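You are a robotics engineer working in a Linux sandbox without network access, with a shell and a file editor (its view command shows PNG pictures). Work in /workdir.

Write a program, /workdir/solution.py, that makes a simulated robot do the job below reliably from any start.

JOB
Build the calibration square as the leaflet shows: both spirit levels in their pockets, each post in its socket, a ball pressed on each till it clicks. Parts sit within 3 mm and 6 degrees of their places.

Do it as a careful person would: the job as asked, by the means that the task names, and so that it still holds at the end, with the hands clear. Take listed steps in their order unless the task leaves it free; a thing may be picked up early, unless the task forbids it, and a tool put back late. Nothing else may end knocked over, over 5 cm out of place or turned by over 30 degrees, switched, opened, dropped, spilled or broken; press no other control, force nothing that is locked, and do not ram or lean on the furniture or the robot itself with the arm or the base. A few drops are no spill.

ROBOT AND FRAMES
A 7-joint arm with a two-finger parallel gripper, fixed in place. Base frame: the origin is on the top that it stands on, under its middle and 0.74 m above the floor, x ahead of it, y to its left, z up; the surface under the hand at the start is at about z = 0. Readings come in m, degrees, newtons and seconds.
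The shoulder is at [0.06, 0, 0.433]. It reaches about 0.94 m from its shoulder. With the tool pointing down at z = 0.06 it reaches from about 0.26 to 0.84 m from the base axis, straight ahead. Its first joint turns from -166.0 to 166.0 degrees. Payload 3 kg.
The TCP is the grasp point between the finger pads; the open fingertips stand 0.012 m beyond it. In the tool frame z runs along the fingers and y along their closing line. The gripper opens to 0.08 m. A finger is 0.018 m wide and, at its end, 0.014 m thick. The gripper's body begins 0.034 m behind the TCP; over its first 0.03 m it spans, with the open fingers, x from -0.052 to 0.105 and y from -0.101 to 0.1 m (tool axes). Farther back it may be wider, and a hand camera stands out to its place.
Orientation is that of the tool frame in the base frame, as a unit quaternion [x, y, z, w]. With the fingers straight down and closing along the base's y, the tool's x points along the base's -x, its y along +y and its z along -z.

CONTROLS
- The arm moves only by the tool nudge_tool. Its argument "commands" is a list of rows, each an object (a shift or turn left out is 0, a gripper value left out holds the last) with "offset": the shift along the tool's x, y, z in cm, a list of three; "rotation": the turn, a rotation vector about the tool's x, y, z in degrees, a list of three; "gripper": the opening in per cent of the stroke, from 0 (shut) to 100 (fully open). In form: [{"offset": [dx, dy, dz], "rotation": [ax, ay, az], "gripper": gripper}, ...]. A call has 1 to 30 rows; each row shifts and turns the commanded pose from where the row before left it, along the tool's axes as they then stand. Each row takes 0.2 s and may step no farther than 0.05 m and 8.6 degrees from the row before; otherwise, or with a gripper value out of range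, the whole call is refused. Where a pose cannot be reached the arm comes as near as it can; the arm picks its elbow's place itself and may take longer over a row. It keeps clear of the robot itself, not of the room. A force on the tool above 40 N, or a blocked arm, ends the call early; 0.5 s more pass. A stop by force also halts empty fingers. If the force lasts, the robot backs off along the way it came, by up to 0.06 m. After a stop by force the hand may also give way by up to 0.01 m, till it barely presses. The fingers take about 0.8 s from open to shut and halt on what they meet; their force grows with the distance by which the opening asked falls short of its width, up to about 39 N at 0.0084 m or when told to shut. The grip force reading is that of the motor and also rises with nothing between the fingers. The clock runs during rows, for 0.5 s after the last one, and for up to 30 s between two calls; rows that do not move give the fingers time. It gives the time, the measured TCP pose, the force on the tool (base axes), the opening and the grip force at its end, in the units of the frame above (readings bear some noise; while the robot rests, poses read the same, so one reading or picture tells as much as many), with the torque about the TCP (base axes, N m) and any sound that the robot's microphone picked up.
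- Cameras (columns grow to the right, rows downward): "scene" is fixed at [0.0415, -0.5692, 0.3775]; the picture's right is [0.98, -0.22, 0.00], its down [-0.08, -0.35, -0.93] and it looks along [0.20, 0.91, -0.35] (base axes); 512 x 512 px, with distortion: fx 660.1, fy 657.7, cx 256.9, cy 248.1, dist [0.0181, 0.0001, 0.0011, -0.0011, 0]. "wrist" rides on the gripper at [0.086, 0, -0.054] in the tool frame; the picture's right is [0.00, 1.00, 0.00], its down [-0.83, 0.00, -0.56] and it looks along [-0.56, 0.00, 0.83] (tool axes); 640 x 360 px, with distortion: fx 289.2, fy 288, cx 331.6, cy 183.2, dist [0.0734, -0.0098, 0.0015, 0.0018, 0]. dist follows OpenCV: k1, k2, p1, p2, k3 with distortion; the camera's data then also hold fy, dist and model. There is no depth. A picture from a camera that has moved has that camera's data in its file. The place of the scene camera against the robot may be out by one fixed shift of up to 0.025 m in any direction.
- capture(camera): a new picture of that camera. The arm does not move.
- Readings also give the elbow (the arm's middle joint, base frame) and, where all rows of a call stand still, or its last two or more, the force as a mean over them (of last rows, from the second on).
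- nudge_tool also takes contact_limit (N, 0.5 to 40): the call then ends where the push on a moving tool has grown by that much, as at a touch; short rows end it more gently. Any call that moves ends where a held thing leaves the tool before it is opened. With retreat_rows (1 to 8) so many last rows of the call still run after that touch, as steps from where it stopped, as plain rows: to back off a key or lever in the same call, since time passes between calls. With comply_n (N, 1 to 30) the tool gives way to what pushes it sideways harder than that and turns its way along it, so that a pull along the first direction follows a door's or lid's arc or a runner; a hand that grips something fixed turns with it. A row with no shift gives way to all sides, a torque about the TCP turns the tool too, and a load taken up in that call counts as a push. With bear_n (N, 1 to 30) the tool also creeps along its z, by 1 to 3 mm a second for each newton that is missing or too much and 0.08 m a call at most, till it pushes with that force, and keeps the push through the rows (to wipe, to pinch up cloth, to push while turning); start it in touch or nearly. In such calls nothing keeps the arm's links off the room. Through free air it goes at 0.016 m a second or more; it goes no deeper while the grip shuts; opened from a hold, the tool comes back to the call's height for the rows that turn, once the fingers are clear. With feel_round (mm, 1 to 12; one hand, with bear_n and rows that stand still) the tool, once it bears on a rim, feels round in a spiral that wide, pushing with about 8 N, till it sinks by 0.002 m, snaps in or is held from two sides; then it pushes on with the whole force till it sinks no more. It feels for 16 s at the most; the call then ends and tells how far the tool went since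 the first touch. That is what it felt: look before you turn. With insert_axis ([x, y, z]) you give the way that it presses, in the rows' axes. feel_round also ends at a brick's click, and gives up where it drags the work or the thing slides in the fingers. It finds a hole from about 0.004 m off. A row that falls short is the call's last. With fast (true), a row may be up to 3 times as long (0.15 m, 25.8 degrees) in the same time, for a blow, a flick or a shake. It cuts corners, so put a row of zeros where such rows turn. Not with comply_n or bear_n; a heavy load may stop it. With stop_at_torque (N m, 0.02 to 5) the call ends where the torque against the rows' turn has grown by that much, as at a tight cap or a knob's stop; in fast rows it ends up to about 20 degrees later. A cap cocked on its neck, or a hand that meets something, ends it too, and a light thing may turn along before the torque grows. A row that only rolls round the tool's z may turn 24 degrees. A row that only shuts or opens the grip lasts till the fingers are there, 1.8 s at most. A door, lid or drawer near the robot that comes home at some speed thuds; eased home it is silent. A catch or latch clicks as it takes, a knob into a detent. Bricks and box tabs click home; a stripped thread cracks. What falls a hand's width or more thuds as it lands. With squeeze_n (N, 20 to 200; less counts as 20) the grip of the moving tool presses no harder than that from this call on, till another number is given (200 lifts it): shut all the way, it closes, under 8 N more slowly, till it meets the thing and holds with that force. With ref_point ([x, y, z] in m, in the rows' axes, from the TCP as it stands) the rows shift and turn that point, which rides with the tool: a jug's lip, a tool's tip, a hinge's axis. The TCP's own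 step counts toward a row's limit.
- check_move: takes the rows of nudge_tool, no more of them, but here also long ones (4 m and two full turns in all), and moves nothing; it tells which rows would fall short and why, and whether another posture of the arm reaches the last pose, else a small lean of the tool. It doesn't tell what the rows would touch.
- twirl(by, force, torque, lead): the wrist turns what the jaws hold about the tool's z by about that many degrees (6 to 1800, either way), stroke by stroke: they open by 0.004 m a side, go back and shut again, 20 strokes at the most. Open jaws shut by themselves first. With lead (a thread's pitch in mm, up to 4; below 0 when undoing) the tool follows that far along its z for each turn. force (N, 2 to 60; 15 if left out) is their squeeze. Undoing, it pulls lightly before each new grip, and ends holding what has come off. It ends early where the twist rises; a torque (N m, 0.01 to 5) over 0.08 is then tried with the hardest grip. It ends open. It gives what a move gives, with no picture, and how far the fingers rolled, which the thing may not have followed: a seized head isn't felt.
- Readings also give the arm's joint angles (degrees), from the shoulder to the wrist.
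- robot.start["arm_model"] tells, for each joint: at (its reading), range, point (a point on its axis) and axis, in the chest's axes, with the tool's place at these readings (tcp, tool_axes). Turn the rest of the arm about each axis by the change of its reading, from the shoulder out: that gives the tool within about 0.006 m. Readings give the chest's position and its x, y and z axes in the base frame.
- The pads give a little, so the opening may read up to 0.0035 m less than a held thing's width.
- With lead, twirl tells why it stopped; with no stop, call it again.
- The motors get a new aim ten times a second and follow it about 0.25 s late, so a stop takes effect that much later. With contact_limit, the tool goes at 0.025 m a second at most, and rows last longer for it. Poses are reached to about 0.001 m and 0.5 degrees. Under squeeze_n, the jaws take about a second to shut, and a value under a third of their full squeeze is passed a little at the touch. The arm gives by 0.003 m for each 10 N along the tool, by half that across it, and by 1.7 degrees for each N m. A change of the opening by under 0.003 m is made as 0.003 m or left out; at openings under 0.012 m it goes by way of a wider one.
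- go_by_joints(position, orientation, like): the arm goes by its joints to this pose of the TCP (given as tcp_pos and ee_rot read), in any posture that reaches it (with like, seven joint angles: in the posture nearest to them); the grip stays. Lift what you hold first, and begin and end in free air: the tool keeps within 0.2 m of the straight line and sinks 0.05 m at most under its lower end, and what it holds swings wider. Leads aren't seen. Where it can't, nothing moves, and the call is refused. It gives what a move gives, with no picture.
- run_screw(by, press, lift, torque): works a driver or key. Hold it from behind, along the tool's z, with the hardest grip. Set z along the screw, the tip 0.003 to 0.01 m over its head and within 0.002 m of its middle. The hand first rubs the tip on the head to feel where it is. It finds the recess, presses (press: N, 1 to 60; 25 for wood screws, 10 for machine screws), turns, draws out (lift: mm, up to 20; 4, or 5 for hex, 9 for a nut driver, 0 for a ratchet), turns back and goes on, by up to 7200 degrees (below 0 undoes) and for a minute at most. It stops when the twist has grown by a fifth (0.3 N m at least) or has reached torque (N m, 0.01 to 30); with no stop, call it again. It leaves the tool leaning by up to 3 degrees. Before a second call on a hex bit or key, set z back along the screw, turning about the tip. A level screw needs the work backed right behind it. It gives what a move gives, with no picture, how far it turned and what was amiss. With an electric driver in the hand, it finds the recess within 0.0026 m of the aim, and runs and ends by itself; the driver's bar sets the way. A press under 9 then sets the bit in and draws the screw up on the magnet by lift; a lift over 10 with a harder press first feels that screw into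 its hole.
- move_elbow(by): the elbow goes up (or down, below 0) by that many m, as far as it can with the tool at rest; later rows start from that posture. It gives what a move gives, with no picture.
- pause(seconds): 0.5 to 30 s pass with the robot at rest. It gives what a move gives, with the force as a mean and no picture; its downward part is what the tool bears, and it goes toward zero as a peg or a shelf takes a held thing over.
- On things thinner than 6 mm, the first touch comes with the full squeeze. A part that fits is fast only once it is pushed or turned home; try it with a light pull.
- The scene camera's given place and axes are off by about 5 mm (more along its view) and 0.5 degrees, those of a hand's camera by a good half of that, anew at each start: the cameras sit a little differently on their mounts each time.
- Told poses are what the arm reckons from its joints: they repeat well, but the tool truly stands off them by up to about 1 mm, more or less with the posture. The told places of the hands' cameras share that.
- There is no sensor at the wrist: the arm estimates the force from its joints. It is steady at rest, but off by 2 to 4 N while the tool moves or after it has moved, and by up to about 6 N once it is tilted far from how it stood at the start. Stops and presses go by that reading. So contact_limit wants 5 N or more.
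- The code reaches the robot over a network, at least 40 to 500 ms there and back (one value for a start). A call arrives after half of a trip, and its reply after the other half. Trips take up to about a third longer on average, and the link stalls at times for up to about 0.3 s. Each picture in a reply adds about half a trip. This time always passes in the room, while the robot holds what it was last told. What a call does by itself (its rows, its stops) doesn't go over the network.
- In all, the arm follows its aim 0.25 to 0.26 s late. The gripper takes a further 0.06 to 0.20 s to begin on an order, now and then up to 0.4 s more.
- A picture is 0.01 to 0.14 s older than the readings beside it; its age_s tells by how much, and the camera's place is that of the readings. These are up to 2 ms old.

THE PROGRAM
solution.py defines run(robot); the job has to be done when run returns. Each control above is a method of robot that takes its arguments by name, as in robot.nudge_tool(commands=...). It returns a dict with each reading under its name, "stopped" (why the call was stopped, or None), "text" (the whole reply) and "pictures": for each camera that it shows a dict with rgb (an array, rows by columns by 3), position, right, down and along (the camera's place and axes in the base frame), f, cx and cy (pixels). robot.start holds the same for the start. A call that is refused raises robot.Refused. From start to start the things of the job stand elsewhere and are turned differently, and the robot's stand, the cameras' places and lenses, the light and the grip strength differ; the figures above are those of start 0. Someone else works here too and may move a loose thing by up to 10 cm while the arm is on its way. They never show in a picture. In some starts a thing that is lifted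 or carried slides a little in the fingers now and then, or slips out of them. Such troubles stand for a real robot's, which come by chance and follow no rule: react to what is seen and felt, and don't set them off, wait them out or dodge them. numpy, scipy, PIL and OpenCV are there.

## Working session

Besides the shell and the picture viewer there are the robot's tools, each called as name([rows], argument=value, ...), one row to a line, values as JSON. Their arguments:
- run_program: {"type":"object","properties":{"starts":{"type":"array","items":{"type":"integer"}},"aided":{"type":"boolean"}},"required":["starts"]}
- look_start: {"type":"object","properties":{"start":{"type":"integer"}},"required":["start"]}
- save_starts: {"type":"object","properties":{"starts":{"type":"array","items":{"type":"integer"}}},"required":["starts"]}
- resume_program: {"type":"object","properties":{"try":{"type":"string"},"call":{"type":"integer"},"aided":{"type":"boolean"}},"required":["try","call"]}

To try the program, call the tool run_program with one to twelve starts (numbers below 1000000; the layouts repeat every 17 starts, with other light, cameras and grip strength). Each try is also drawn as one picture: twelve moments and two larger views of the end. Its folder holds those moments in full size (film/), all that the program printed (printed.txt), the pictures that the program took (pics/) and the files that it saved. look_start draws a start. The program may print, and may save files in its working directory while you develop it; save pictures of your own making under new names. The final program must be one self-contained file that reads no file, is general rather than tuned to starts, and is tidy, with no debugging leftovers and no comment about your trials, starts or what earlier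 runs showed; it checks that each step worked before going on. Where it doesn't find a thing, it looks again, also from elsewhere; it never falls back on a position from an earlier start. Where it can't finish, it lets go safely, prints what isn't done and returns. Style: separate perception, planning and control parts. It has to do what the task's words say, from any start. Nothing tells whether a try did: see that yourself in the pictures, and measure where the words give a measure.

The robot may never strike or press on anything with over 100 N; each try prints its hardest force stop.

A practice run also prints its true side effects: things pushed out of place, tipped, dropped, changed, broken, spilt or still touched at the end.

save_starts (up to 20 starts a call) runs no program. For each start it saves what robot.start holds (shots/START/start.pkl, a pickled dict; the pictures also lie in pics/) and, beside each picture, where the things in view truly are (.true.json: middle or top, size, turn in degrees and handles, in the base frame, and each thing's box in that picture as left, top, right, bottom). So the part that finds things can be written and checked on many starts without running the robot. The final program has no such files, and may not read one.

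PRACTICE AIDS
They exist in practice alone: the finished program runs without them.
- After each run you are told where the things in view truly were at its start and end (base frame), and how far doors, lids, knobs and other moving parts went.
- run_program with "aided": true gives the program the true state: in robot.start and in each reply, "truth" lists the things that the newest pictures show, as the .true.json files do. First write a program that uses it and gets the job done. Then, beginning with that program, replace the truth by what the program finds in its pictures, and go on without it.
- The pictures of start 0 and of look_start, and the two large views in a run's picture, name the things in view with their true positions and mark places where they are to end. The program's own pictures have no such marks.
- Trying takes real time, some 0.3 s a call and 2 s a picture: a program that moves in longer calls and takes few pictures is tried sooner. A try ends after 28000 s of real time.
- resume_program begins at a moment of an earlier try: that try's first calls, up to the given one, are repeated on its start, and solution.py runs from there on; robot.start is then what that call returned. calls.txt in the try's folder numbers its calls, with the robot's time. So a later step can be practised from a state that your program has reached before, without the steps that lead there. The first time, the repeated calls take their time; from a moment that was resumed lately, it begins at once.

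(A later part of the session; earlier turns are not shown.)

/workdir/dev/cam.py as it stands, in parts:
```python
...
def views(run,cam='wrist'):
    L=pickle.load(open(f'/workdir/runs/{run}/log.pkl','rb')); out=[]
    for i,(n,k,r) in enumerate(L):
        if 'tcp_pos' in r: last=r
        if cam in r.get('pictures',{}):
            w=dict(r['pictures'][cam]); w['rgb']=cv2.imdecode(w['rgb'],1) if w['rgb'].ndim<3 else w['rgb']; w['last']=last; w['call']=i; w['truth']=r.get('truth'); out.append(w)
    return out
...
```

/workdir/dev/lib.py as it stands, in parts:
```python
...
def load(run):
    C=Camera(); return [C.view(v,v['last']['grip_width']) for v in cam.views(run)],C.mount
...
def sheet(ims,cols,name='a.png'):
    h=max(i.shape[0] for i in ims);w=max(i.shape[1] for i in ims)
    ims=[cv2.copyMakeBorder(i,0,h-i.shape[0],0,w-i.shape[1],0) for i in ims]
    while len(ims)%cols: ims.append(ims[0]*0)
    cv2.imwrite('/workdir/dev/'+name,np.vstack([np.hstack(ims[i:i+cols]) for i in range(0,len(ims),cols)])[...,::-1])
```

```bash
cd /workdir; cat dev/src/40_planning.py dev/src/42_looking.py dev/src/50_control.py dev/x_survey.py dev/logwrap.py dev/build.py dev/lib.py
```

```text
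# =============================================================================================
# Planning
# =============================================================================================

ROOMY = 0.03
JOINT_MARGIN = np.radians([4, 4, 4, 1.5, 4, 3, 8])
STRAIGHT_ELBOW = np.radians(27)


def elbow_up_posture(tools):
    """The joints that bring the tool near each pose with the arm in one upright plane."""
    wrist = tools[:, :3, 3] - WRIST_TO_TCP * tools[:, :3, 2] - SHOULDER
    heading = np.arctan2(wrist[:, 1], wrist[:, 0])
    lean = np.arctan2(tools[:, 0, 2] * np.cos(heading) + tools[:, 1, 2] * np.sin(heading), -tools[:, 2, 2])
    out = np.hypot(wrist[:, 0], wrist[:, 1]) - LINKS[6][0] * np.cos(lean)
    rise = wrist[:, 2] - LINKS[6][0] * np.sin(lean)
    crank, upper, fore = LINKS[3][0], LINKS[2][1], LINKS[4][1]
    a, b = np.hypot(upper, crank), np.hypot(fore, crank)
    span = np.clip(np.hypot(out, rise), 0.2, a + b - 0.004)
    joints = np.zeros((len(tools), 7))
    joints[:, 0] = heading
    joints[:, 1] = np.arctan2(out, rise) - np.arccos((a * a + span ** 2 - b * b) / (2 * a * span)) - np.arctan2(crank, upper)
    joints[:, 3] = np.pi - np.arccos((a * a + b * b - span ** 2) / (2 * a * b)) + STRAIGHT_ELBOW
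    joints[:, 5] = np.pi - joints[:, 1] - joints[:, 3] - lean
    rest = np.swapaxes(link_frames(joints)[:, -1, :3, :3], 1, 2) @ tools[:, :3, :3]
    roll, middle = np.arctan2(rest[:, 1, 0] - rest[:, 0, 1], rest[:, 0, 0] + rest[:, 1, 1]), JOINT_RANGE[6].mean()
    joints[:, 6] = (roll - middle + np.pi) % (2 * np.pi) - np.pi + middle
    return joints


def solve_joints(tools, near=None):
    """Joints for a stack of tool poses, and which of the poses they reach."""
    joints = elbow_up_posture(tools) if near is None else np.array(np.broadcast_to(near, (len(tools), 7)))
    low, high = JOINT_RANGE[:, 0] + JOINT_MARGIN, JOINT_RANGE[:, 1] - JOINT_MARGIN
    low[3] = STRAIGHT_ELBOW + np.radians(9)
    open_ = np.arange(len(tools))
    for _ in range(30):
        if not len(open_):
            break
        joints[open_] = np.clip(joints[open_], low, high)
        frames, goals = link_frames(joints[open_]), tools[open_]
        turn = Rotation.from_matrix(goals[:, :3, :3] @ np.swapaxes(frames[:, -1, :3, :3], 1, 2)).as_rotvec()
        error = np.hstack([goals[:, :3, 3] - frames[:, -1, :3, 3], 0.3 * turn])
        off = np.linalg.norm(error, axis=1) > 3e-4
        open_, frames, error = open_[off], frames[off], error[off]
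        axes = frames[:, :7, :3, 2] * JOINT_SIGN[:, None]
        effect = np.concatenate([np.cross(axes, frames[:, -1:, :3, 3] - frames[:, :7, :3, 3]), 0.3 * axes], axis=2)
        step = (effect @ np.linalg.solve(np.swapaxes(effect, 1, 2) @ effect + 5e-5 * np.eye(6), error[..., None]))[..., 0]
        joints[open_] += step * np.minimum(1, 0.3 / (np.abs(step).max(1, keepdims=True) + 1e-9))
    reached = np.ones(len(tools), bool)
    reached[open_] = False
    return joints, reached


def posture_cost(joints):
    """Grows as the arm stretches, twists out of its plane or nears a joint's end."""
    room = np.minimum(joints - JOINT_RANGE[:, 0], JOINT_RANGE[:, 1] - joints)
    cramped = np.maximum(0, 1 - room / np.radians([20, 15, 20, 8, 20, 15, 25])) ** 2
    stretched = np.maximum(0, 1 - (joints[..., 3] - STRAIGHT_ELBOW) / np.radians(35)) ** 2
    return 1.5 * cramped.sum(-1) + 3 * stretched + 0.6 * (joints[..., 2] ** 2 + joints[..., 4] ** 2)


def clearance(moving, fixed):
    """For each of a stack of box sets, a lower bound of its gap to the fixed boxes; ROOMY at most."""
    gaps = np.full(len(moving.poses), ROOMY)
    centres, radii = moving.poses[..., :3, 3], np.linalg.norm(moving.halves, axis=1)
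    for T, half in zip(fixed.poses, fixed.halves):
        outside = np.maximum(np.abs((centres - T[:3, 3]) @ T[:3, :3]) - half, 0)
        stack, box = np.nonzero((np.linalg.norm(outside, axis=-1) - radii < gaps[:, None]) & (gaps[:, None] > 0))
        if not len(stack):
            continue
        own = np.swapaxes(moving.poses[stack, box, :3, :3], 1, 2)
        other = np.broadcast_to(T[:3, :3].T, own.shape)
        apart = centres[stack, box] - T[:3, 3]
        axes = np.concatenate([own, other, unit(np.cross(own[:, :, None], other[:, None]).reshape(-1, 9, 3))], axis=1)
        gap = (np.abs(axes @ apart[..., None]) - np.abs(axes @ np.swapaxes(own, 1, 2)) @ moving.halves[box, :, None]
               - np.abs(axes @ T[:3, :3]) @ half[:, None])
        np.minimum.at(gaps, stack, gap.max((1, 2)))
    return gaps


def lowest(boxes):
    """The height of the lowest corner of a box set, or of each in a stack."""
    return (boxes.poses[..., 2, 3] - (np.abs(boxes.poses[..., 2, :3]) * boxes.halves).sum(-1)).min(-1)


def arm_clearance(joints, obstacles):
    frames = link_frames(joints)
    links = [boxes.at(frames[:, k]) for k, boxes in FOREARM.items()]
    arm = links[0] + links[1] + links[2]
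    return np.minimum.reduce([clearance(arm, obstacles), lowest(arm), clearance(links[2], STAND) + 0.01])


def body_clearance(joints, hand, obstacles):
    """The gap that arm and hand keep to the obstacles, the table and the robot's stand in each posture."""
    hand = hand.at(link_frames(joints)[:, -1])
    return np.minimum.reduce([clearance(hand, obstacles + STAND), lowest(hand), arm_clearance(joints, obstacles)])


def joint_line(start, end):
    """Closely spaced postures from one to another."""
    count = int(np.abs(end - start) @ [0.8, 0.8, 0.5, 0.6, 0.3, 0.3, 0.12] / 0.012) + 2
    return np.linspace(start, end, count)


def raised_posture(joints, height):
    """A posture with the tool at least this high, drawn toward mid reach where it has to be."""
    tool = link_frames(joints)[-1]
    rise = np.array([0, 0, max(0.0, height - tool[2, 3])])
    out = (tool[:3, 3] - SHOULDER) * (1, 1, 0)
    inward = 0.52 * unit(out) - out
    options, reached = solve_joints(np.array([shifted(tool, rise + share * inward) for share in (0, 0.15, 0.35, 0.6, 1)]), joints)
    return options[reached.argmax()] if reached.any() else joints


def plan_route(start, goal, hand, obstacles):
    """Postures to pass, each on a straight line in the joints from the last, or None. Low routes come first."""
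    ends = body_clearance(np.array([start, goal]), hand, obstacles)
    end_points = link_frames(np.array([start, goal]))[:, -1, :3, 3]

    def is_free(route):
        postures = np.vstack([joint_line(a, b) for a, b in zip([start] + route, route)])
        travel = np.linalg.norm(link_frames(postures)[:, -1, None, :3, 3] - end_points, axis=2)
        needed = np.minimum((ends - 0.002 + 0.12 * travel).min(1), 0.024)
        return (body_clearance(postures, hand, obstacles) >= needed).all()

    if is_free([goal]):
        return [goal]
    for height in (0.12, 0.16, 0.2, 0.25, 0.3, 0.36, 0.43, 0.5):
        leave, arrive = raised_posture(start, height), raised_posture(goal, height)
        middle = link_frames((leave + arrive) / 2)[-1]
        between = np.array([shifted(middle, (SHOULDER + radius * unit((middle[:3, 3] - SHOULDER) * (1, 1, 0)) - middle[:3, 3]) * (1, 1, 0))
                            for radius in (0.4, 0.55)])
        detours, reached = solve_joints(between, (leave + arrive) / 2)
        for route in [[arrive], [leave], [leave, arrive]] + [[leave, detour, arrive] for detour in detours[reached]]:
            if is_free(route + [goal]):
                return route + [goal]
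    return None


# ----- Where to look -----

OPEN_HAND = PALM + finger_boxes(STROKE)
UNSEEN_ROOM = Boxes.spanning(((-1.2, 1.2), (-1.2, 1.2), (0, 0.28)))
LOOKOUT_HEIGHT = 0.38
FULL_COVER = 1.2

Lookout = namedtuple("Lookout", "tool joints cover")


def obstacles(world, *left_out):
    """What the arm has to keep clear of; till the tall leaflet is found, that is all the room near the table."""
    return world.solids(*left_out) if world.leaflet.pose is not None else UNSEEN_ROOM


def panorama(tool):
    """Tool poses that turn the camera all round, high over the place where the tool is."""
    position = np.append(tool[:2, 3], max(tool[2, 3], LOOKOUT_HEIGHT))
    heading = np.arctan2(position[1], position[0] - SHOULDER[0])
    return [tool_pose(position, heading + np.radians(turn), np.radians(5)) for turn in (95, 180, 270, 360)]


def cover(view, points, blockers):
    """How much a view tells of each point on the table."""
    return view.sees(points, blockers, border=12) * np.minimum(sharpness(view.eye, points), 0.6 * FULL_COVER)


def lookouts(world, centre):
    """Free tool poses round `centre` from which to view the table, and their joints."""
    reach, heights = (0.2, [LOOKOUT_HEIGHT]) if world.leaflet.pose is None else (0.42, [0.22, 0.34])
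    spots = np.vstack([ground_grid(centre, reach, 0.1, z).reshape(-1, 3) for z in heights])
    radius = np.linalg.norm((spots - SHOULDER)[:, :2], axis=1)
    spots = spots[(np.linalg.norm((spots - centre)[:, :2], axis=1) < reach + 0.01) & (radius > 0.3) & (radius < 0.72)]
    if world.leaflet.pose is not None:
        spots = spots[apply(inverse(world.leaflet.pose), spots)[:, 1] < 0]
    tools = np.array([tool_pose(spot, np.radians(yaw), np.radians(12)) for spot in spots for yaw in range(0, 360, 60)])
    joints, reached = solve_joints(tools)
    free = reached & (body_clearance(joints, OPEN_HAND, obstacles(world)) >= ROOMY) & (posture_cost(joints) < 1.5)
    return tools[free], joints[free]


def plan_looks(world, views, hints, joints, count):
    """The next few lookouts: those that add most to what the views tell of the places where things are likely."""
    centre = world.frame.pose[:3, 3] if world.frame.pose is not None else views[0].tool[:3, 3]
    known = np.array([thing.middle for thing in world.things if thing.pose is not None and thing is not world.leaflet] + [centre])
    points = ground_grid(centre, 0.72, 0.04, 0.01).reshape(-1, 3)
    points = points[within_reach(points)]

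    def nearness(anchors, width):
        return np.exp(-np.linalg.norm((points[:, None] - anchors)[..., :2], axis=2).min(1) ** 2 / (2 * width ** 2))

    interest = 0.3 * nearness(centre[None], 0.3) + nearness(known, 0.1) + (12 * nearness(np.array(hints), 0.08) if hints else 0)
    doubtful = [part.middle for part in world.parts if part.pose is not None and part.place is None and not hints]
    points, interest = np.vstack([points, *doubtful]), np.append(interest, np.full(len(doubtful), 12.0))
    if world.leaflet.pose is None:
        points, interest = np.vstack([points, circle(0.38, 0.13, centre[:2])]), np.append(interest, np.full(32, 10.0))
    points, interest = points[interest > 0.05], interest[interest > 0.05]
    blockers = world.tall_solids()
    covered = sum(cover(view, points, blockers) for view in views)
    options = [Lookout(tool, posture, cover(views[0].from_tool(tool), points, blockers)) for tool, posture in zip(*lookouts(world, centre))]
    eyes, chosen = [view.eye for view in views], []

    def worth(option):
        eye = (option.tool @ CAMERA_IN_TOOL)[:3, 3]
        gain = interest @ (np.exp(-2 * covered / FULL_COVER) * (1 - np.exp(-2 * option.cover / FULL_COVER)))
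        return gain * min(1.0, np.linalg.norm(eyes - eye, axis=1).min() / 0.08) / (1 + 0.04 * np.abs(option.joints - joints).sum())

    while options and len(chosen) < count:
        chosen.append(max(options, key=worth))
        covered, joints = covered + chosen[-1].cover, chosen[-1].joints
        eyes.append((chosen[-1].tool @ CAMERA_IN_TOOL)[:3, 3])
    return chosen


# =============================================================================================
# Control
# =============================================================================================

class Setback(Exception):
    """A step did not work out; the job looks at how things stand and tries again."""


class Arm:
    """The robot's controls in terms of tool poses in the base frame."""

    MAX_ROWS = 30

    def __init__(self, robot):
        self.robot = robot
        self.reply = robot.start
        self.aim = self.tool
        self.camera = Camera()
        self.heard = []

    @property
    def tool(self):
        return pose(self.reply["tcp_pos"], Rotation.from_quat(self.reply["ee_rot"]).as_rotvec())

    @property
    def joints(self):
        return np.radians(self.reply["joint angles"])

    @property
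    def opening(self):
        return self.reply["grip_width"]

    @property
    def force(self):
        return np.array(self.reply.get("mean force", self.reply["ft_force"]))

    def _send(self, control, **arguments):
        """Makes one call; tells whether it ran to its end."""
        try:
            self.reply = getattr(self.robot, control)(**arguments)
        except self.robot.Refused as refusal:
            raise Setback(f"the robot refused: {refusal}") from None
        self.heard += [line for line in self.reply["text"].splitlines() if line.startswith("heard")]
        return not self.reply["stopped"] and "out of reach" not in self.reply["text"]

    def look(self):
        return self.camera.view(self.robot.capture(camera="wrist")["pictures"]["wrist"], self.opening)

    def rest(self):
        self._send("pause", seconds=0.5)

    def follow(self, route, goal):
        """Goes by the joints through the postures of a route, in short legs, and ends at the pose `goal`."""
        stops = [self.joints]
        for posture in route:
            legs = int(np.ceil(np.max(np.abs(posture - stops[-1]) / np.radians([45, 35, 60, 45, 90, 60, 200]))))
            if np.abs(posture - stops[-1]).max() > np.radians(1):
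                stops += list(np.linspace(stops[-1], posture, legs + 1)[1:])
        tools = [link_frames(posture)[-1] for posture in stops[1:-1]] + [goal]
        for posture, tool in zip(stops[1:] or stops, tools):
            arrived = self._send("go_by_joints", position=tool[:3, 3].tolist(), like=np.degrees(posture).tolist(),
                                 orientation=Rotation.from_matrix(tool[:3, :3]).as_quat().tolist())
            self.aim = tool if arrived else self.tool
            if not arrived:
                raise Setback(f"the arm stopped on its way: {self.reply['stopped']}")

    def _rows(self, goal, step):
        turn, shift = turn_between(self.aim, goal), goal[:3, 3] - self.aim[:3, 3]
        count = int(max(1, np.ceil(np.linalg.norm(shift) / step), np.ceil(np.linalg.norm(turn) / np.radians(5))))
        axes = [(self.aim @ pose(turn=turn * k / count))[:3, :3] for k in range(count)]
        return [{"offset": (100 * shift / count @ R).tolist(), "rotation": np.degrees(turn / count).tolist()} for R in axes]

    def can_slide(self, goal):
        text = self.robot.check_move(commands=self._rows(goal, max(0.01, gap_between(self.aim, goal) / 25)))["text"]
        return "would fall short: row" not in text

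    def slide(self, goal, step=0.015, opening=None, touch=None):
        """Moves the tool along a straight line, `step` per row; tells whether it got there untouched."""
        rows = self._rows(goal, step)
        if opening is not None:
            rows[0]["gripper"] = 100 * min(opening / STROKE, 1)
        limit = {} if touch is None else {"contact_limit": touch}
        for first in range(0, len(rows), self.MAX_ROWS):
            if not self._send("nudge_tool", commands=rows[first:first + self.MAX_ROWS], **limit):
                self.aim = self.tool
                return False
        self.aim = goal
        return True

    def grip(self, opening):
        self._send("nudge_tool", commands=[{"gripper": 100 * min(opening / STROKE, 1)}])


def run(robot):
    arm=Arm(robot); world=World()
    views=[arm.camera.view(robot.start['pictures']['wrist'],arm.opening)]
    tools=panorama(arm.tool)
    arm.slide(shifted(arm.aim,tools[0][:3,3]-arm.aim[:3,3]),step=.04)
    for T in tools:
        q,ok=solve_joints(T[None]); arm.follow([q[0]],T); views.append(arm.look())
    for rnd in range(4):
        t=time.time(); update_world(world,views); t1=time.time()
        looks=plan_looks(world,views,[],arm.joints,3)
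        print(len(views),'missing',[x.name for x in world.things if x.pose is None],'%.0f %.0f'%(t1-t,time.time()-t1))
        for l in looks:
            route=plan_route(arm.joints,l.joints,OPEN_HAND,obstacles(world))
            if route is None: print('no route'); continue
            arm.follow(route,l.tool); views.append(arm.look())
import pickle, time, traceback
class Logged:
    def __init__(s,r): s._r=r; s.start=r.start; s.Refused=r.Refused; s.log=[('start',{},r.start)]
    def __getattr__(s,n):
        f=getattr(s._r,n)
        def call(**k):
            try: r=f(**k)
            except s.Refused as e:
                s.log.append((n,k,{'refused':str(e)})); raise
            s.log.append((n,k,r)); return r
        return call
_run=run
def run(robot):
    global LOG
    L=LOG=Logged(robot); t=time.time()
    try: _run(L)
    finally:
        for n,k,r in L.log:
            for p in r.get('pictures',{}).values(): p['rgb']=cv2.imencode('.png',p['rgb'])[1]
        pickle.dump(L.log,open('log.pkl','wb')); print('real %.0f s cpu %.0f s'%(time.time()-t,time.process_time()))
#!/usr/bin/env python3
# build.py [extra files...]: concatenates src/*.py (+ extras) into ../solution.py
import glob,sys,os
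os.chdir(os.path.dirname(os.path.abspath(__file__)))
s=''.join(open(f).read() for f in sorted(glob.glob('src/*.py')))
for f in sys.argv[1:]: s+='\n'+open(f).read()
open('../solution.py','w').write(s.rstrip('\n')+'\n')
print(len(s.splitlines()),'lines')
import sys,os,time,pickle,glob
os.chdir('/workdir/dev'); sys.path.insert(0,'/workdir/dev')
for f in sorted(glob.glob('src/*.py')): exec(compile(open(f).read(),f,'exec'))
import cam, truth
def load(run):
    C=Camera(); return [C.view(v,v['last']['grip_width']) for v in cam.views(run)],C.mount
def draw(v,items,s=2,blockers=Boxes()):
    im=cv2.resize(np.clip(v.rgb*1.25,0,255).astype(np.uint8),None,fx=s,fy=s,interpolation=cv2.INTER_CUBIC)
    for outs,T in items:
        if T is None: continue
        for sh,n,p,nn in visible_contours(v,outs,T,blockers):
            for u in v.project(apply(T,p)): cv2.circle(im,tuple(np.round((u+.5)*s-.5).astype(int)),0 if s<3 else 1,(255,0,255),-1)
    return im
def sheet(ims,cols,name='a.png'):
    h=max(i.shape[0] for i in ims);w=max(i.shape[1] for i in ims)
    ims=[cv2.copyMakeBorder(i,0,h-i.shape[0],0,w-i.shape[1],0) for i in ims]
    while len(ims)%cols: ims.append(ims[0]*0)
    cv2.imwrite('/workdir/dev/'+name,np.vstack([np.hstack(ims[i:i+cols]) for i in range(0,len(ims),cols)])[...,::-1])
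```

View /workdir/start0/pics/000_scene.png

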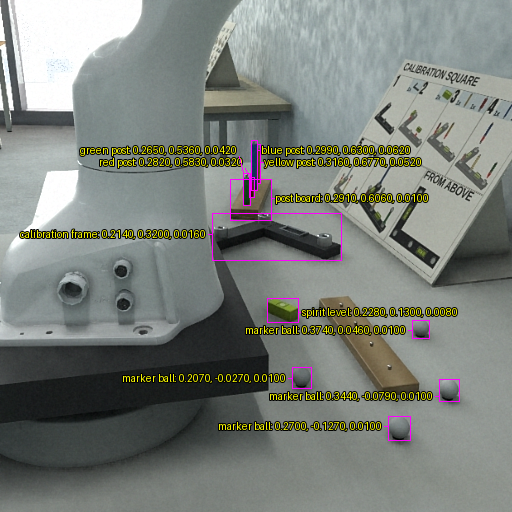

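```bash
cd /workdir; cat dev/truth.py dev/cam.py dev/t1.py dev/plotlay.py; ls runs; ls runs/006_start12; cat runs/006_start12/calls.txt | cut -c1-220 | head -80
```

```text
import json,glob,numpy as np
def layout(i):
    out=[]
    for k in range(i%17,200,17):
      for f in sorted(glob.glob(f'/workdir/shots/{k}/pics/*.true.json')):
        for t in json.load(open(f))['things']:
            if not any(o['name']==t['name'] and np.linalg.norm(np.subtract(o['centre'],t['centre']))<.004 for o in out): out.append(t)
    return out
import numpy as np, cv2, pickle, json
def K(c): return np.array([[c['f'],0,c['cx']],[0,c['fy'],c['cy']],[0,0,1.]])
def RC(c): return np.c_[c['right'],c['down'],c['along']]
def ray(c,uv):
    n=cv2.undistortPoints(np.array(uv,float).reshape(-1,1,2),K(c),np.array(c['dist'],float)).reshape(-1,2)
    return np.c_[n,np.ones(len(n))]@RC(c).T
def onz(c,uv,z):
    d=ray(c,uv);p=np.array(c['position']);return p+d*((z-p[2])/d[:,2])[:,None]
def proj(c,P):
    Q=(np.array(P,float).reshape(-1,3)-c['position'])@RC(c)
    return cv2.projectPoints(Q,np.zeros(3),np.zeros(3),K(c),np.array(c['dist'],float))[0].reshape(-1,2)
def start(i): return pickle.load(open(f'/workdir/shots/{i}/start.pkl','rb'))
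from scipy.spatial.transform import Rotation as Rot
np.set_printoptions(precision=4,suppress=True,linewidth=160)
def views(run,cam='wrist'):
    L=pickle.load(open(f'/workdir/runs/{run}/log.pkl','rb')); out=[]
    for i,(n,k,r) in enumerate(L):
        if 'tcp_pos' in r: last=r
        if cam in r.get('pictures',{}):
            w=dict(r['pictures'][cam]); w['rgb']=cv2.imdecode(w['rgb'],1) if w['rgb'].ndim<3 else w['rgb']; w['last']=last; w['call']=i; w['truth']=r.get('truth'); out.append(w)
    return out
def rectify(c,O,ex,ey,xr,yr,s):
    xs=np.arange(xr[0],xr[1],s); ys=np.arange(yr[1],yr[0],-s)
    X,Y=np.meshgrid(xs,ys); P=np.array(O)+X[...,None]*ex+Y[...,None]*ey
    uv=proj(c,P.reshape(-1,3)).reshape(len(ys),len(xs),2).astype(np.float32)
    return cv2.remap(c['rgb'],uv[...,0],uv[...,1],cv2.INTER_CUBIC)
def corrected(c,m):
    c=dict(c); R=RC(c); c['position']=c['position']+R@m[:3]; R=R@Rot.from_rotvec(m[3:6]).as_matrix()
    c['right'],c['down'],c['along']=R.T; return c
from lib import *
def middle(p): return apply(p.pose,(0,0,(POST_LENGTH[p.colour]+PIN-SPIGOT)/2)) if p.kind=='post' else p.pose[:3,3]
def report(W,s):
    L=truth.layout(s); out=[]; worst=0
    for p in W.things:
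        if p.pose is None: out.append(p.name+' MISSING'); continue
        if p not in W.parts: continue
        c=middle(p); o=[t for t in L if t['name'].endswith(p.name)]
        t=min(o,key=lambda t:np.linalg.norm(t['centre']-c)); e=np.linalg.norm(c-t['centre'])*1000; lean=np.degrees(lean_of(p.pose))
        dy=((np.degrees(yaw_of(p.pose))-t['yaw']+90)%180-90) if p.kind=='level' else 0
        if e>3.5 or abs(lean-t['tilt'])>3 or abs(dy)>3 or t['tilt']: out.append('%s off %.0f lean %.0f yaw %.0f at %s'%(p.name,e,lean,dy,c.round(3)))
        else: worst=max(worst,e)
    return 'worst %.1f '%worst+'; '.join(out)
def job(run):
    s=int(run.split('start')[1]); V,m=load(run); W=World(); o=[]
    for n in (5,8,11,14,17):
        t=time.time(); update_world(W,V[:n]); o.append('%d %2d %.0fs %s'%(s,n,time.time()-t,report(W,s)))
    return '\n'.join(o[1:])
if __name__=='__main__':
    from multiprocessing import Pool
    cv2.setNumThreads(1)
    runs=[os.path.basename(r) for a in sys.argv[1:] for r in sorted(glob.glob('../runs/'+a))]
    for o in Pool(2).imap(job,runs): print(o)
import sys; sys.path.insert(0,'/workdir/dev')
import cv2,numpy as np,truth,cam
tiles=[]
for i in range(17):
    im=np.full((400,380,3),255,np.uint8); S=230
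    P=lambda p:(int(190-p[1]*S),int(260-p[0]*S))
    cv2.rectangle(im,P((.15,.217)),P((-.2,-.122)),(90,90,90),1)
    cv2.circle(im,P((.06,0)),int(.8*S),(200,200,200),1)
    for t in truth.layout(i):
        c=np.array(t['centre'][:2]);a=np.radians(t['yaw']);R=np.array([[np.cos(a),-np.sin(a)],[np.sin(a),np.cos(a)]])
        col={'calibration frame':(0,0,0),'spirit level':(0,200,100),'marker ball':(200,0,200),'leaflet':(150,150,0),'red post':(0,0,255),'blue post':(255,0,0),'green post':(0,140,0),'yellow post':(0,200,255)}.get(t['name'],(60,120,170))
        h=np.array(t['size'][:2])/2
        pts=[c+R@(h*s) for s in ((1,1),(1,-1),(-1,-1),(-1,1))]
        if 'frame' in t['name']: pts=[c+R@(np.array(p)-(.11,.0675)) for p in ((.238,0),(0,0),(0,.153),(0,0))]
        cv2.polylines(im,[np.array([P(p) for p in pts])],True,col,2)
    st=cam.start(i); cv2.drawMarker(im,P(st['tcp_pos']),(0,0,255),0,10,1); cv2.drawMarker(im,P(st['pictures']['scene']['position']),(255,0,0),1,10,1)
    cv2.putText(im,str(i),(5,20),0,.7,(0,0,0),2); cv2.rectangle(im,(0,0),(379,399),(0,0,0),1); tiles.append(im)
while len(tiles)%5: tiles.append(tiles[0]*0+255)
cv2.imwrite('/workdir/dev/b.png',np.vstack([np.hstack(tiles[k:k+5]) for k in range(0,20,5)]))
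002_start1
003_start7
004_start0
005_start0
006_start12
007_start1
007_start5
007_start8
007_start9
009_start17
009_start18
009_start19
009_start20
009_start21
009_start22
009_start23
009_start24
009_start25
calls.txt
film
film.png
log.pkl
pics
printed.txt
solution.py
1 1.0 s nudge_tool
2 3.7 s go_by_joints
3 4.9 s pause
4 5.1 s capture
5 7.7 s go_by_joints
6 8.9 s pause
7 9.2 s capture
8 13.4 s go_by_joints
9 14.6 s pause
10 14.9 s capture
11 16.9 s go_by_joints
12 18.8 s nudge_tool
13 19.1 s capture
14 20.5 s nudge_tool
15 20.7 s capture
16 22.5 s nudge_tool
17 22.7 s capture
18 24.2 s nudge_tool
19 24.4 s capture
20 26.6 s nudge_tool
21 26.9 s capture
22 28.8 s nudge_tool
23 29.0 s capture
24 30.9 s go_by_joints
25 33.1 s nudge_tool
26 33.3 s capture
27 34.7 s nudge_tool
28 35.0 s capture
29 36.0 s nudge_tool
30 36.9 s nudge_tool
31 37.9 s nudge_tool
32 38.8 s nudge_tool
33 39.7 s nudge_tool
34 40.6 s nudge_tool
35 41.5 s nudge_tool
36 42.6 s nudge_tool
37 42.9 s capture
38 44.1 s nudge_tool
39 44.4 s capture
40 46.0 s nudge_tool
41 46.3 s capture
42 48.3 s nudge_tool
43 50.9 s go_by_joints
44 52.4 s nudge_tool
45 52.7 s capture
46 54.1 s nudge_tool
47 54.3 s capture
48 56.1 s nudge_tool
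49 56.3 s capture
50 57.7 s nudge_tool
51 58.0 s capture
52 60.0 s nudge_tool
53 60.2 s capture
54 61.6 s nudge_tool
55 61.8 s capture
56 63.8 s go_by_joints
57 65.7 s nudge_tool
58 66.0 s capture
59 67.4 s nudge_tool
60 67.8 s capture
61 68.8 s nudge_tool
62 69.7 s nudge_tool
63 70.7 s nudge_tool
64 71.6 s nudge_tool
65 72.6 s nudge_tool
66 73.5 s nudge_tool
67 74.4 s nudge_tool
68 75.3 s nudge_tool
69 76.5 s nudge_tool
70 76.7 s capture
71 77.9 s nudge_tool
72 78.2 s capture
73 79.8 s nudge_tool
74 80.1 s capture
75 81.5 s nudge_tool
76 83.6 s go_by_joints
77 85.5 s nudge_tool
78 85.7 s capture
79 87.1 s nudge_tool
80 87.3 s capture
```

```bash
cd /workdir/dev; cat > t4.py <<'E'
from lib import *
V=cam.views('006_start12')
ims=[cv2.putText(v['rgb'].copy(),str(i),(5,25),0,.8,(255,0,0),2) for i,v in enumerate(V)]
sheet([ims[i] for i in (3,6,8,10,11,13,19,21,23,28,31,34)],3)
E
python t4.py; sed -n 1,200p ../runs/006_start12/solution.py | head -150; python - <<'E'
import pickle
L=pickle.load(open('/workdir/runs/006_start12/log.pkl','rb'))
print(L[12][2].keys()); print(L[12][2]['text']); print(L[2][2]['text']); print(L[3][2]['text'])
E
```

```text
import numpy as np, time, pickle
from scipy.spatial.transform import Rotation as Rot
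CAM=np.array([.086,0,-.054]); AL=np.array([-.562,0,.827])
def pose_R(az,tilt=0):
    az=np.radians(az)
    x=np.array([np.cos(az),np.sin(az),0]); z=np.array([0,0,-1.]); y=np.cross(z,x)
    return np.c_[x,y,z]@Rot.from_euler('y',tilt,degrees=True).as_matrix()
class X:
    def __init__(s,robot):
        s.r=robot; s.last=robot.start; s.log=[('start',{},robot.start)]
    def call(s,name,**k):
        r=getattr(s.r,name)(**k); s.log.append((name,k,r))
        if 'tcp_pos' in r: s.last=r
        return r
    def save(s): pickle.dump(s.log,open('log.pkl','wb'))
    @property
    def p(s): return np.array(s.last['tcp_pos'])
    @property
    def R(s): return Rot.from_quat(s.last['ee_rot']).as_matrix()
    def show(s,tag=''):
        r=s.last; t=[l for l in r['text'].split('\n') if not l.startswith(('clock','tcp_pos','ee_rot','ft_force','wrist_t','grip_w','finger_f','joint','elbow','chest'))]
        print(tag,r['clock'],r['tcp_pos'],r['ee_rot'],'F',r['ft_force'],'w',r['grip_width'],r['finger_force'],t)
    def joints(s,p,R,like=None):
        k={} if like is None else dict(like=like)
        try: return s.call('go_by_joints',position=list(map(float,p)),orientation=list(Rot.from_matrix(R).as_quat()),**k)
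        except s.r.Refused as e: print('refused',p,e)
    def move(s,p,R=None,step=.04,grip=None,wait=0,**k):
        R0=s.R; p0=s.p; R=R0 if R is None else R
        rv=Rot.from_matrix(R0.T@R).as_rotvec(degrees=True)
        n=int(max(1,np.ceil(np.linalg.norm(np.array(p)-p0)/step),np.ceil(np.linalg.norm(rv)/8)))
        rows=[];Rc=R0
        for i in range(n):
            row=dict(offset=list(Rc.T@(np.array(p)-p0)/n*100),rotation=list(rv/n))
            if grip is not None: row['gripper']=grip
            rows.append(row); Rc=Rc@Rot.from_rotvec(rv/n,degrees=True).as_matrix()
        rows+=[{}]*wait
        for i in range(0,len(rows),30): r=s.call('nudge_tool',commands=rows[i:i+30],**k)
        return r
    def grip(s,g,**k): return s.call('nudge_tool',commands=[dict(gripper=g)],**k)
    def cap(s,c='wrist'): return s.call('capture',camera=c)
    def look(s,target,az,tilt,dist,how='move'):
        R=pose_R(az,tilt); p=np.array(target)-R@AL*dist-R@CAM
        (s.move if how=='move' else s.joints)(p,R); s.call('pause',seconds=.5); s.show('look'); s.cap()
import numpy as np
from scipy.spatial.transform import Rotation
SHOULDER = np.array([0.06, 0.0, 0.433])
JOINT_RANGE = np.radians([[-164, 164], [-99, 99], [-164, 164], [6, 174], [-164, 164], [-33, 179], [-209, 119]])
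LINKS = [(0, 0.333, 0), (0, 0, -90), (0, 0.316, 90), (0.0825, 0, 90), (-0.0825, 0.384, -90), (0, 0, 90), (0.088, 0, 90)]
JOINT_SIGN = np.array([1, 1, 1, -1, 1, -1, 1])
JOINT_ZERO = np.radians([0, 0, 0, 0, 0, 180, 45])
def link_transform(a, d, alpha, theta):
    ca, sa = np.cos(np.radians(alpha)), np.sin(np.radians(alpha))
    ct, st = np.cos(theta), np.sin(theta)
    T = np.zeros(np.shape(theta) + (4, 4))
    T[..., 0, 0], T[..., 0, 1], T[..., 0, 3] = ct, -st, a
    T[..., 1, 0], T[..., 1, 1], T[..., 1, 2], T[..., 1, 3] = st * ca, ct * ca, -sa, -d * sa
    T[..., 2, 0], T[..., 2, 1], T[..., 2, 2], T[..., 2, 3] = st * sa, ct * sa, ca, d * ca
    T[..., 3, 3] = 1
    return T
def link_frames(q):
    theta = np.asarray(q) * JOINT_SIGN + JOINT_ZERO
    T = np.eye(4); T[:3,3]=[.06,0,.1]
    frames = []
    for i, link in enumerate(LINKS):
        T = T @ link_transform(*link, theta[..., i])
        frames.append(T)
    frames.append(T @ link_transform(0, 0.207, 0, np.radians(135)))
    return np.stack(frames, axis=-3)
def seed(T):
    wrist = T[:, :3, 3] - 0.207 * T[:, :3, 2] - SHOULDER
    az = np.arctan2(wrist[:, 1], wrist[:, 0])
    out = np.c_[np.cos(az), np.sin(az), 0 * az]
    lean = np.arctan2((T[:, :3, 2] * out).sum(1), -T[:, 2, 2])
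    r = np.hypot(wrist[:, 0], wrist[:, 1]) - 0.088 * np.cos(lean)
    h = wrist[:, 2] - 0.088 * np.sin(lean)
    upper, fore = np.hypot(0.316, 0.0825), np.hypot(0.384, 0.0825)
    d = np.clip(np.hypot(r, h), 0.2, upper + fore - 0.002)
    q = np.zeros((len(T), 7))
    q[:, 0] = az
    q[:, 1] = np.arctan2(r, h) - np.arccos((upper**2 + d**2 - fore**2) / (2 * upper * d)) - np.arctan2(0.0825, 0.316)
    q[:, 3] = np.pi - np.arccos((upper**2 + fore**2 - d**2) / (2 * upper * fore)) + np.arctan2(0.0825, 0.316) + np.arctan2(0.0825, 0.384)
    q[:, 5] = np.pi - q[:, 1] - q[:, 3] - lean
    M = np.swapaxes(link_frames(q)[:, -1, :3, :3], 1, 2) @ T[:, :3, :3]
    roll = np.arctan2(M[:, 1, 0] - M[:, 0, 1], M[:, 0, 0] + M[:, 1, 1])
    mid = JOINT_RANGE[6].mean()
    q[:, 6] = (roll - mid + np.pi) % (2 * np.pi) - np.pi + mid
    return q
def ik(T, q=None, steps=25):
    q = seed(T) if q is None else q.copy()
    low, high = JOINT_RANGE[:, 0] + 0.03, JOINT_RANGE[:, 1] - 0.03
    for i in range(steps):
        q = np.clip(q, low, high)
        F = link_frames(q)
        e = np.c_[T[:, :3, 3] - F[:, -1, :3, 3], 0.3 * Rotation.from_matrix(T[:, :3, :3] @ np.swapaxes(F[:, -1, :3, :3], 1, 2)).as_rotvec()]
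        if i==steps-1: break
        axes = F[:, :7, :3, 2] * JOINT_SIGN[:, None]
        Jt = np.concatenate([np.cross(axes, F[:, -1:, :3, 3] - F[:, :7, :3, 3]), 0.3 * axes], axis=2)
        dq = (Jt @ np.linalg.solve(np.swapaxes(Jt, 1, 2) @ Jt + 1e-4 * np.eye(6), e[..., None]))[..., 0]
        q = q + dq * np.minimum(1, 0.3 / (abs(dq).max(1, keepdims=True) + 1e-9))
    return q, np.linalg.norm(e, axis=1)
def TT(p,R):
    T=np.eye(4);T[:3,:3]=R;T[:3,3]=p;return T
def goj(x,p,R):
    q,e=ik(TT(p,R)[None]); r=x.joints(p,R,like=list(np.degrees(q[0]))); print('want',np.degrees(q[0]).round(1),e.round(4),'got',x.last['joint angles'],x.last['clock']); return r
def run(robot):
    x=X(robot)
    a=np.radians(-20); ex=np.array([np.cos(a),np.sin(a),0]); ey=np.array([-np.sin(a),np.cos(a),0]); Z=np.array([0,0,1.])
    O=np.array([.388,.15,0])-.11*ex-.0675*ey
    x.move(x.p+[0,0,.05]); x.show()
    c=O+.09*ex+.04*ey
    for az,tilt,d in [(200,20,.28),(260,0,.25),(140,0,.25)]:
        R=pose_R(az,tilt); goj(x,c-R@AL*d-R@CAM,R); x.call('pause',seconds=.5); x.cap()
    def pick(p,R,g):
        goj(x,[p[0],p[1],.2],R); x.move(p+.06*Z,R,grip=g,wait=2); x.cap(); x.move(p+.025*Z,R,wait=2); x.cap(); x.move(p,R,step=.01,wait=2); x.show('at'); x.cap()
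        x.grip(0); x.show('shut'); x.cap(); x.move(p+.03*Z,R,step=.005); x.show('up'); x.cap(); x.move([p[0],p[1],.24],R); x.cap()
    def place(p,R,lim,g):
        goj(x,[p[0],p[1],.24],R); x.move(p+.04*Z,R,wait=2); x.cap(); x.move(p+.02*Z,R,wait=2); x.show('over'); x.cap()
        for k in range(10):
            r=x.call('nudge_tool',commands=[{'offset':[0,0,.25]}],contact_limit=lim); x.show('  down')
            if r['stopped']: print(r['stopped']); break
        x.cap()
    def leave(g):
        x.grip(g); x.show('open'); x.cap(); x.move(x.p+.04*Z,wait=2); x.cap(); x.move([x.p[0],x.p[1],.24])
    pick(np.array([.452,.309,.016]),pose_R(169),50)
    place(O+.1575*ex+.032*Z,pose_R(160),8,40); leave(40)
    pick(np.array([.146,.379,.1]),pose_R(273),50)
    place(O+.135*ey+(.1+.012)*Z,pose_R(200),8,40); leave(40)
    pick(np.array([.519,.335,.015]),pose_R(200),55)
    place(O+.135*ey+(.129+.009)*Z,pose_R(200),8,40)
    for k in range(3):
        r=x.call('nudge_tool',commands=[{'offset':[0,0,.2]}]); x.show('  press')
    leave(50)
    x.save()
dict_keys(['stopped', 'text', 'clock', 'tcp_pos', 'ee_rot', 'ft_force', 'mean force', 'wrist_torque', 'grip_width', 'finger_force', 'joint angles', 'elbow', "joints allow a turn about the tool's z of", 'chest position', 'chest axes', 'truth', 'pictures'])
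clock: 18.8
tcp_pos: [0.4513, 0.3089, 0.0763]
ee_rot: [0.099, 0.995, 0.003, 0.0]
ft_force: [0.9, 0.2, 0.8]
mean force: [0.87, 0.3, 0.71]
wrist_torque: [0.05, -0.01, 0.01]
grip_width: 0.0401
finger_force: 0.1
joint angles: [37.8, 35.5, 0.4, 132.7, -0.3, 11.6, 49.8]
elbow: [0.258, 0.154, 0.642]
joints allow a turn about the tool's z of: [110.0, -300.0]
chest position: [0.0001, 0.0001, 0.4327]
chest axes: [[1.0, 0.0, 0.0], [0.0, 1.0, 0.0], [0.0, 0.0, 1.0]]
clock: 3.7
tcp_pos: [0.3542, 0.1281, 0.1912]
ee_rot: [-0.17, 0.97, -0.028, -0.171]
ft_force: [-1.0, 1.9, 1.1]
wrist_torque: [0.05, -0.24, 0.2]
grip_width: 0.08
finger_force: 0.1
joint angles: [33.3, 2.3, -10.1, 156.9, 2.7, 40.8, 0.8]
elbow: [0.1472, 0.04, 0.745]
chest position: [0.0001, 0.0001, 0.4327]
chest axes: [[1.0, -0.0001, 0.0], [0.0001, 1.0, 0.0], [0.0, 0.0, 1.0]]
clock: 4.9
tcp_pos: [0.354, 0.1286, 0.1913]
ee_rot: [-0.17, 0.97, -0.028, -0.171]
ft_force: [-1.0, 1.9, 1.1]
mean force: [-1.01, 1.93, 1.15]
wrist_torque: [0.05, -0.26, 0.22]
grip_width: 0.08
finger_force: 0.0
joint angles: [33.4, 2.3, -10.1, 156.9, 2.6, 40.8, 1.1]
elbow: [0.146, 0.0398, 0.745]
chest position: [0.0001, 0.0001, 0.4327]
chest axes: [[1.0, 0.0, 0.0], [0.0, 1.0, 0.0], [0.0, 0.0, 1.0]]
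```

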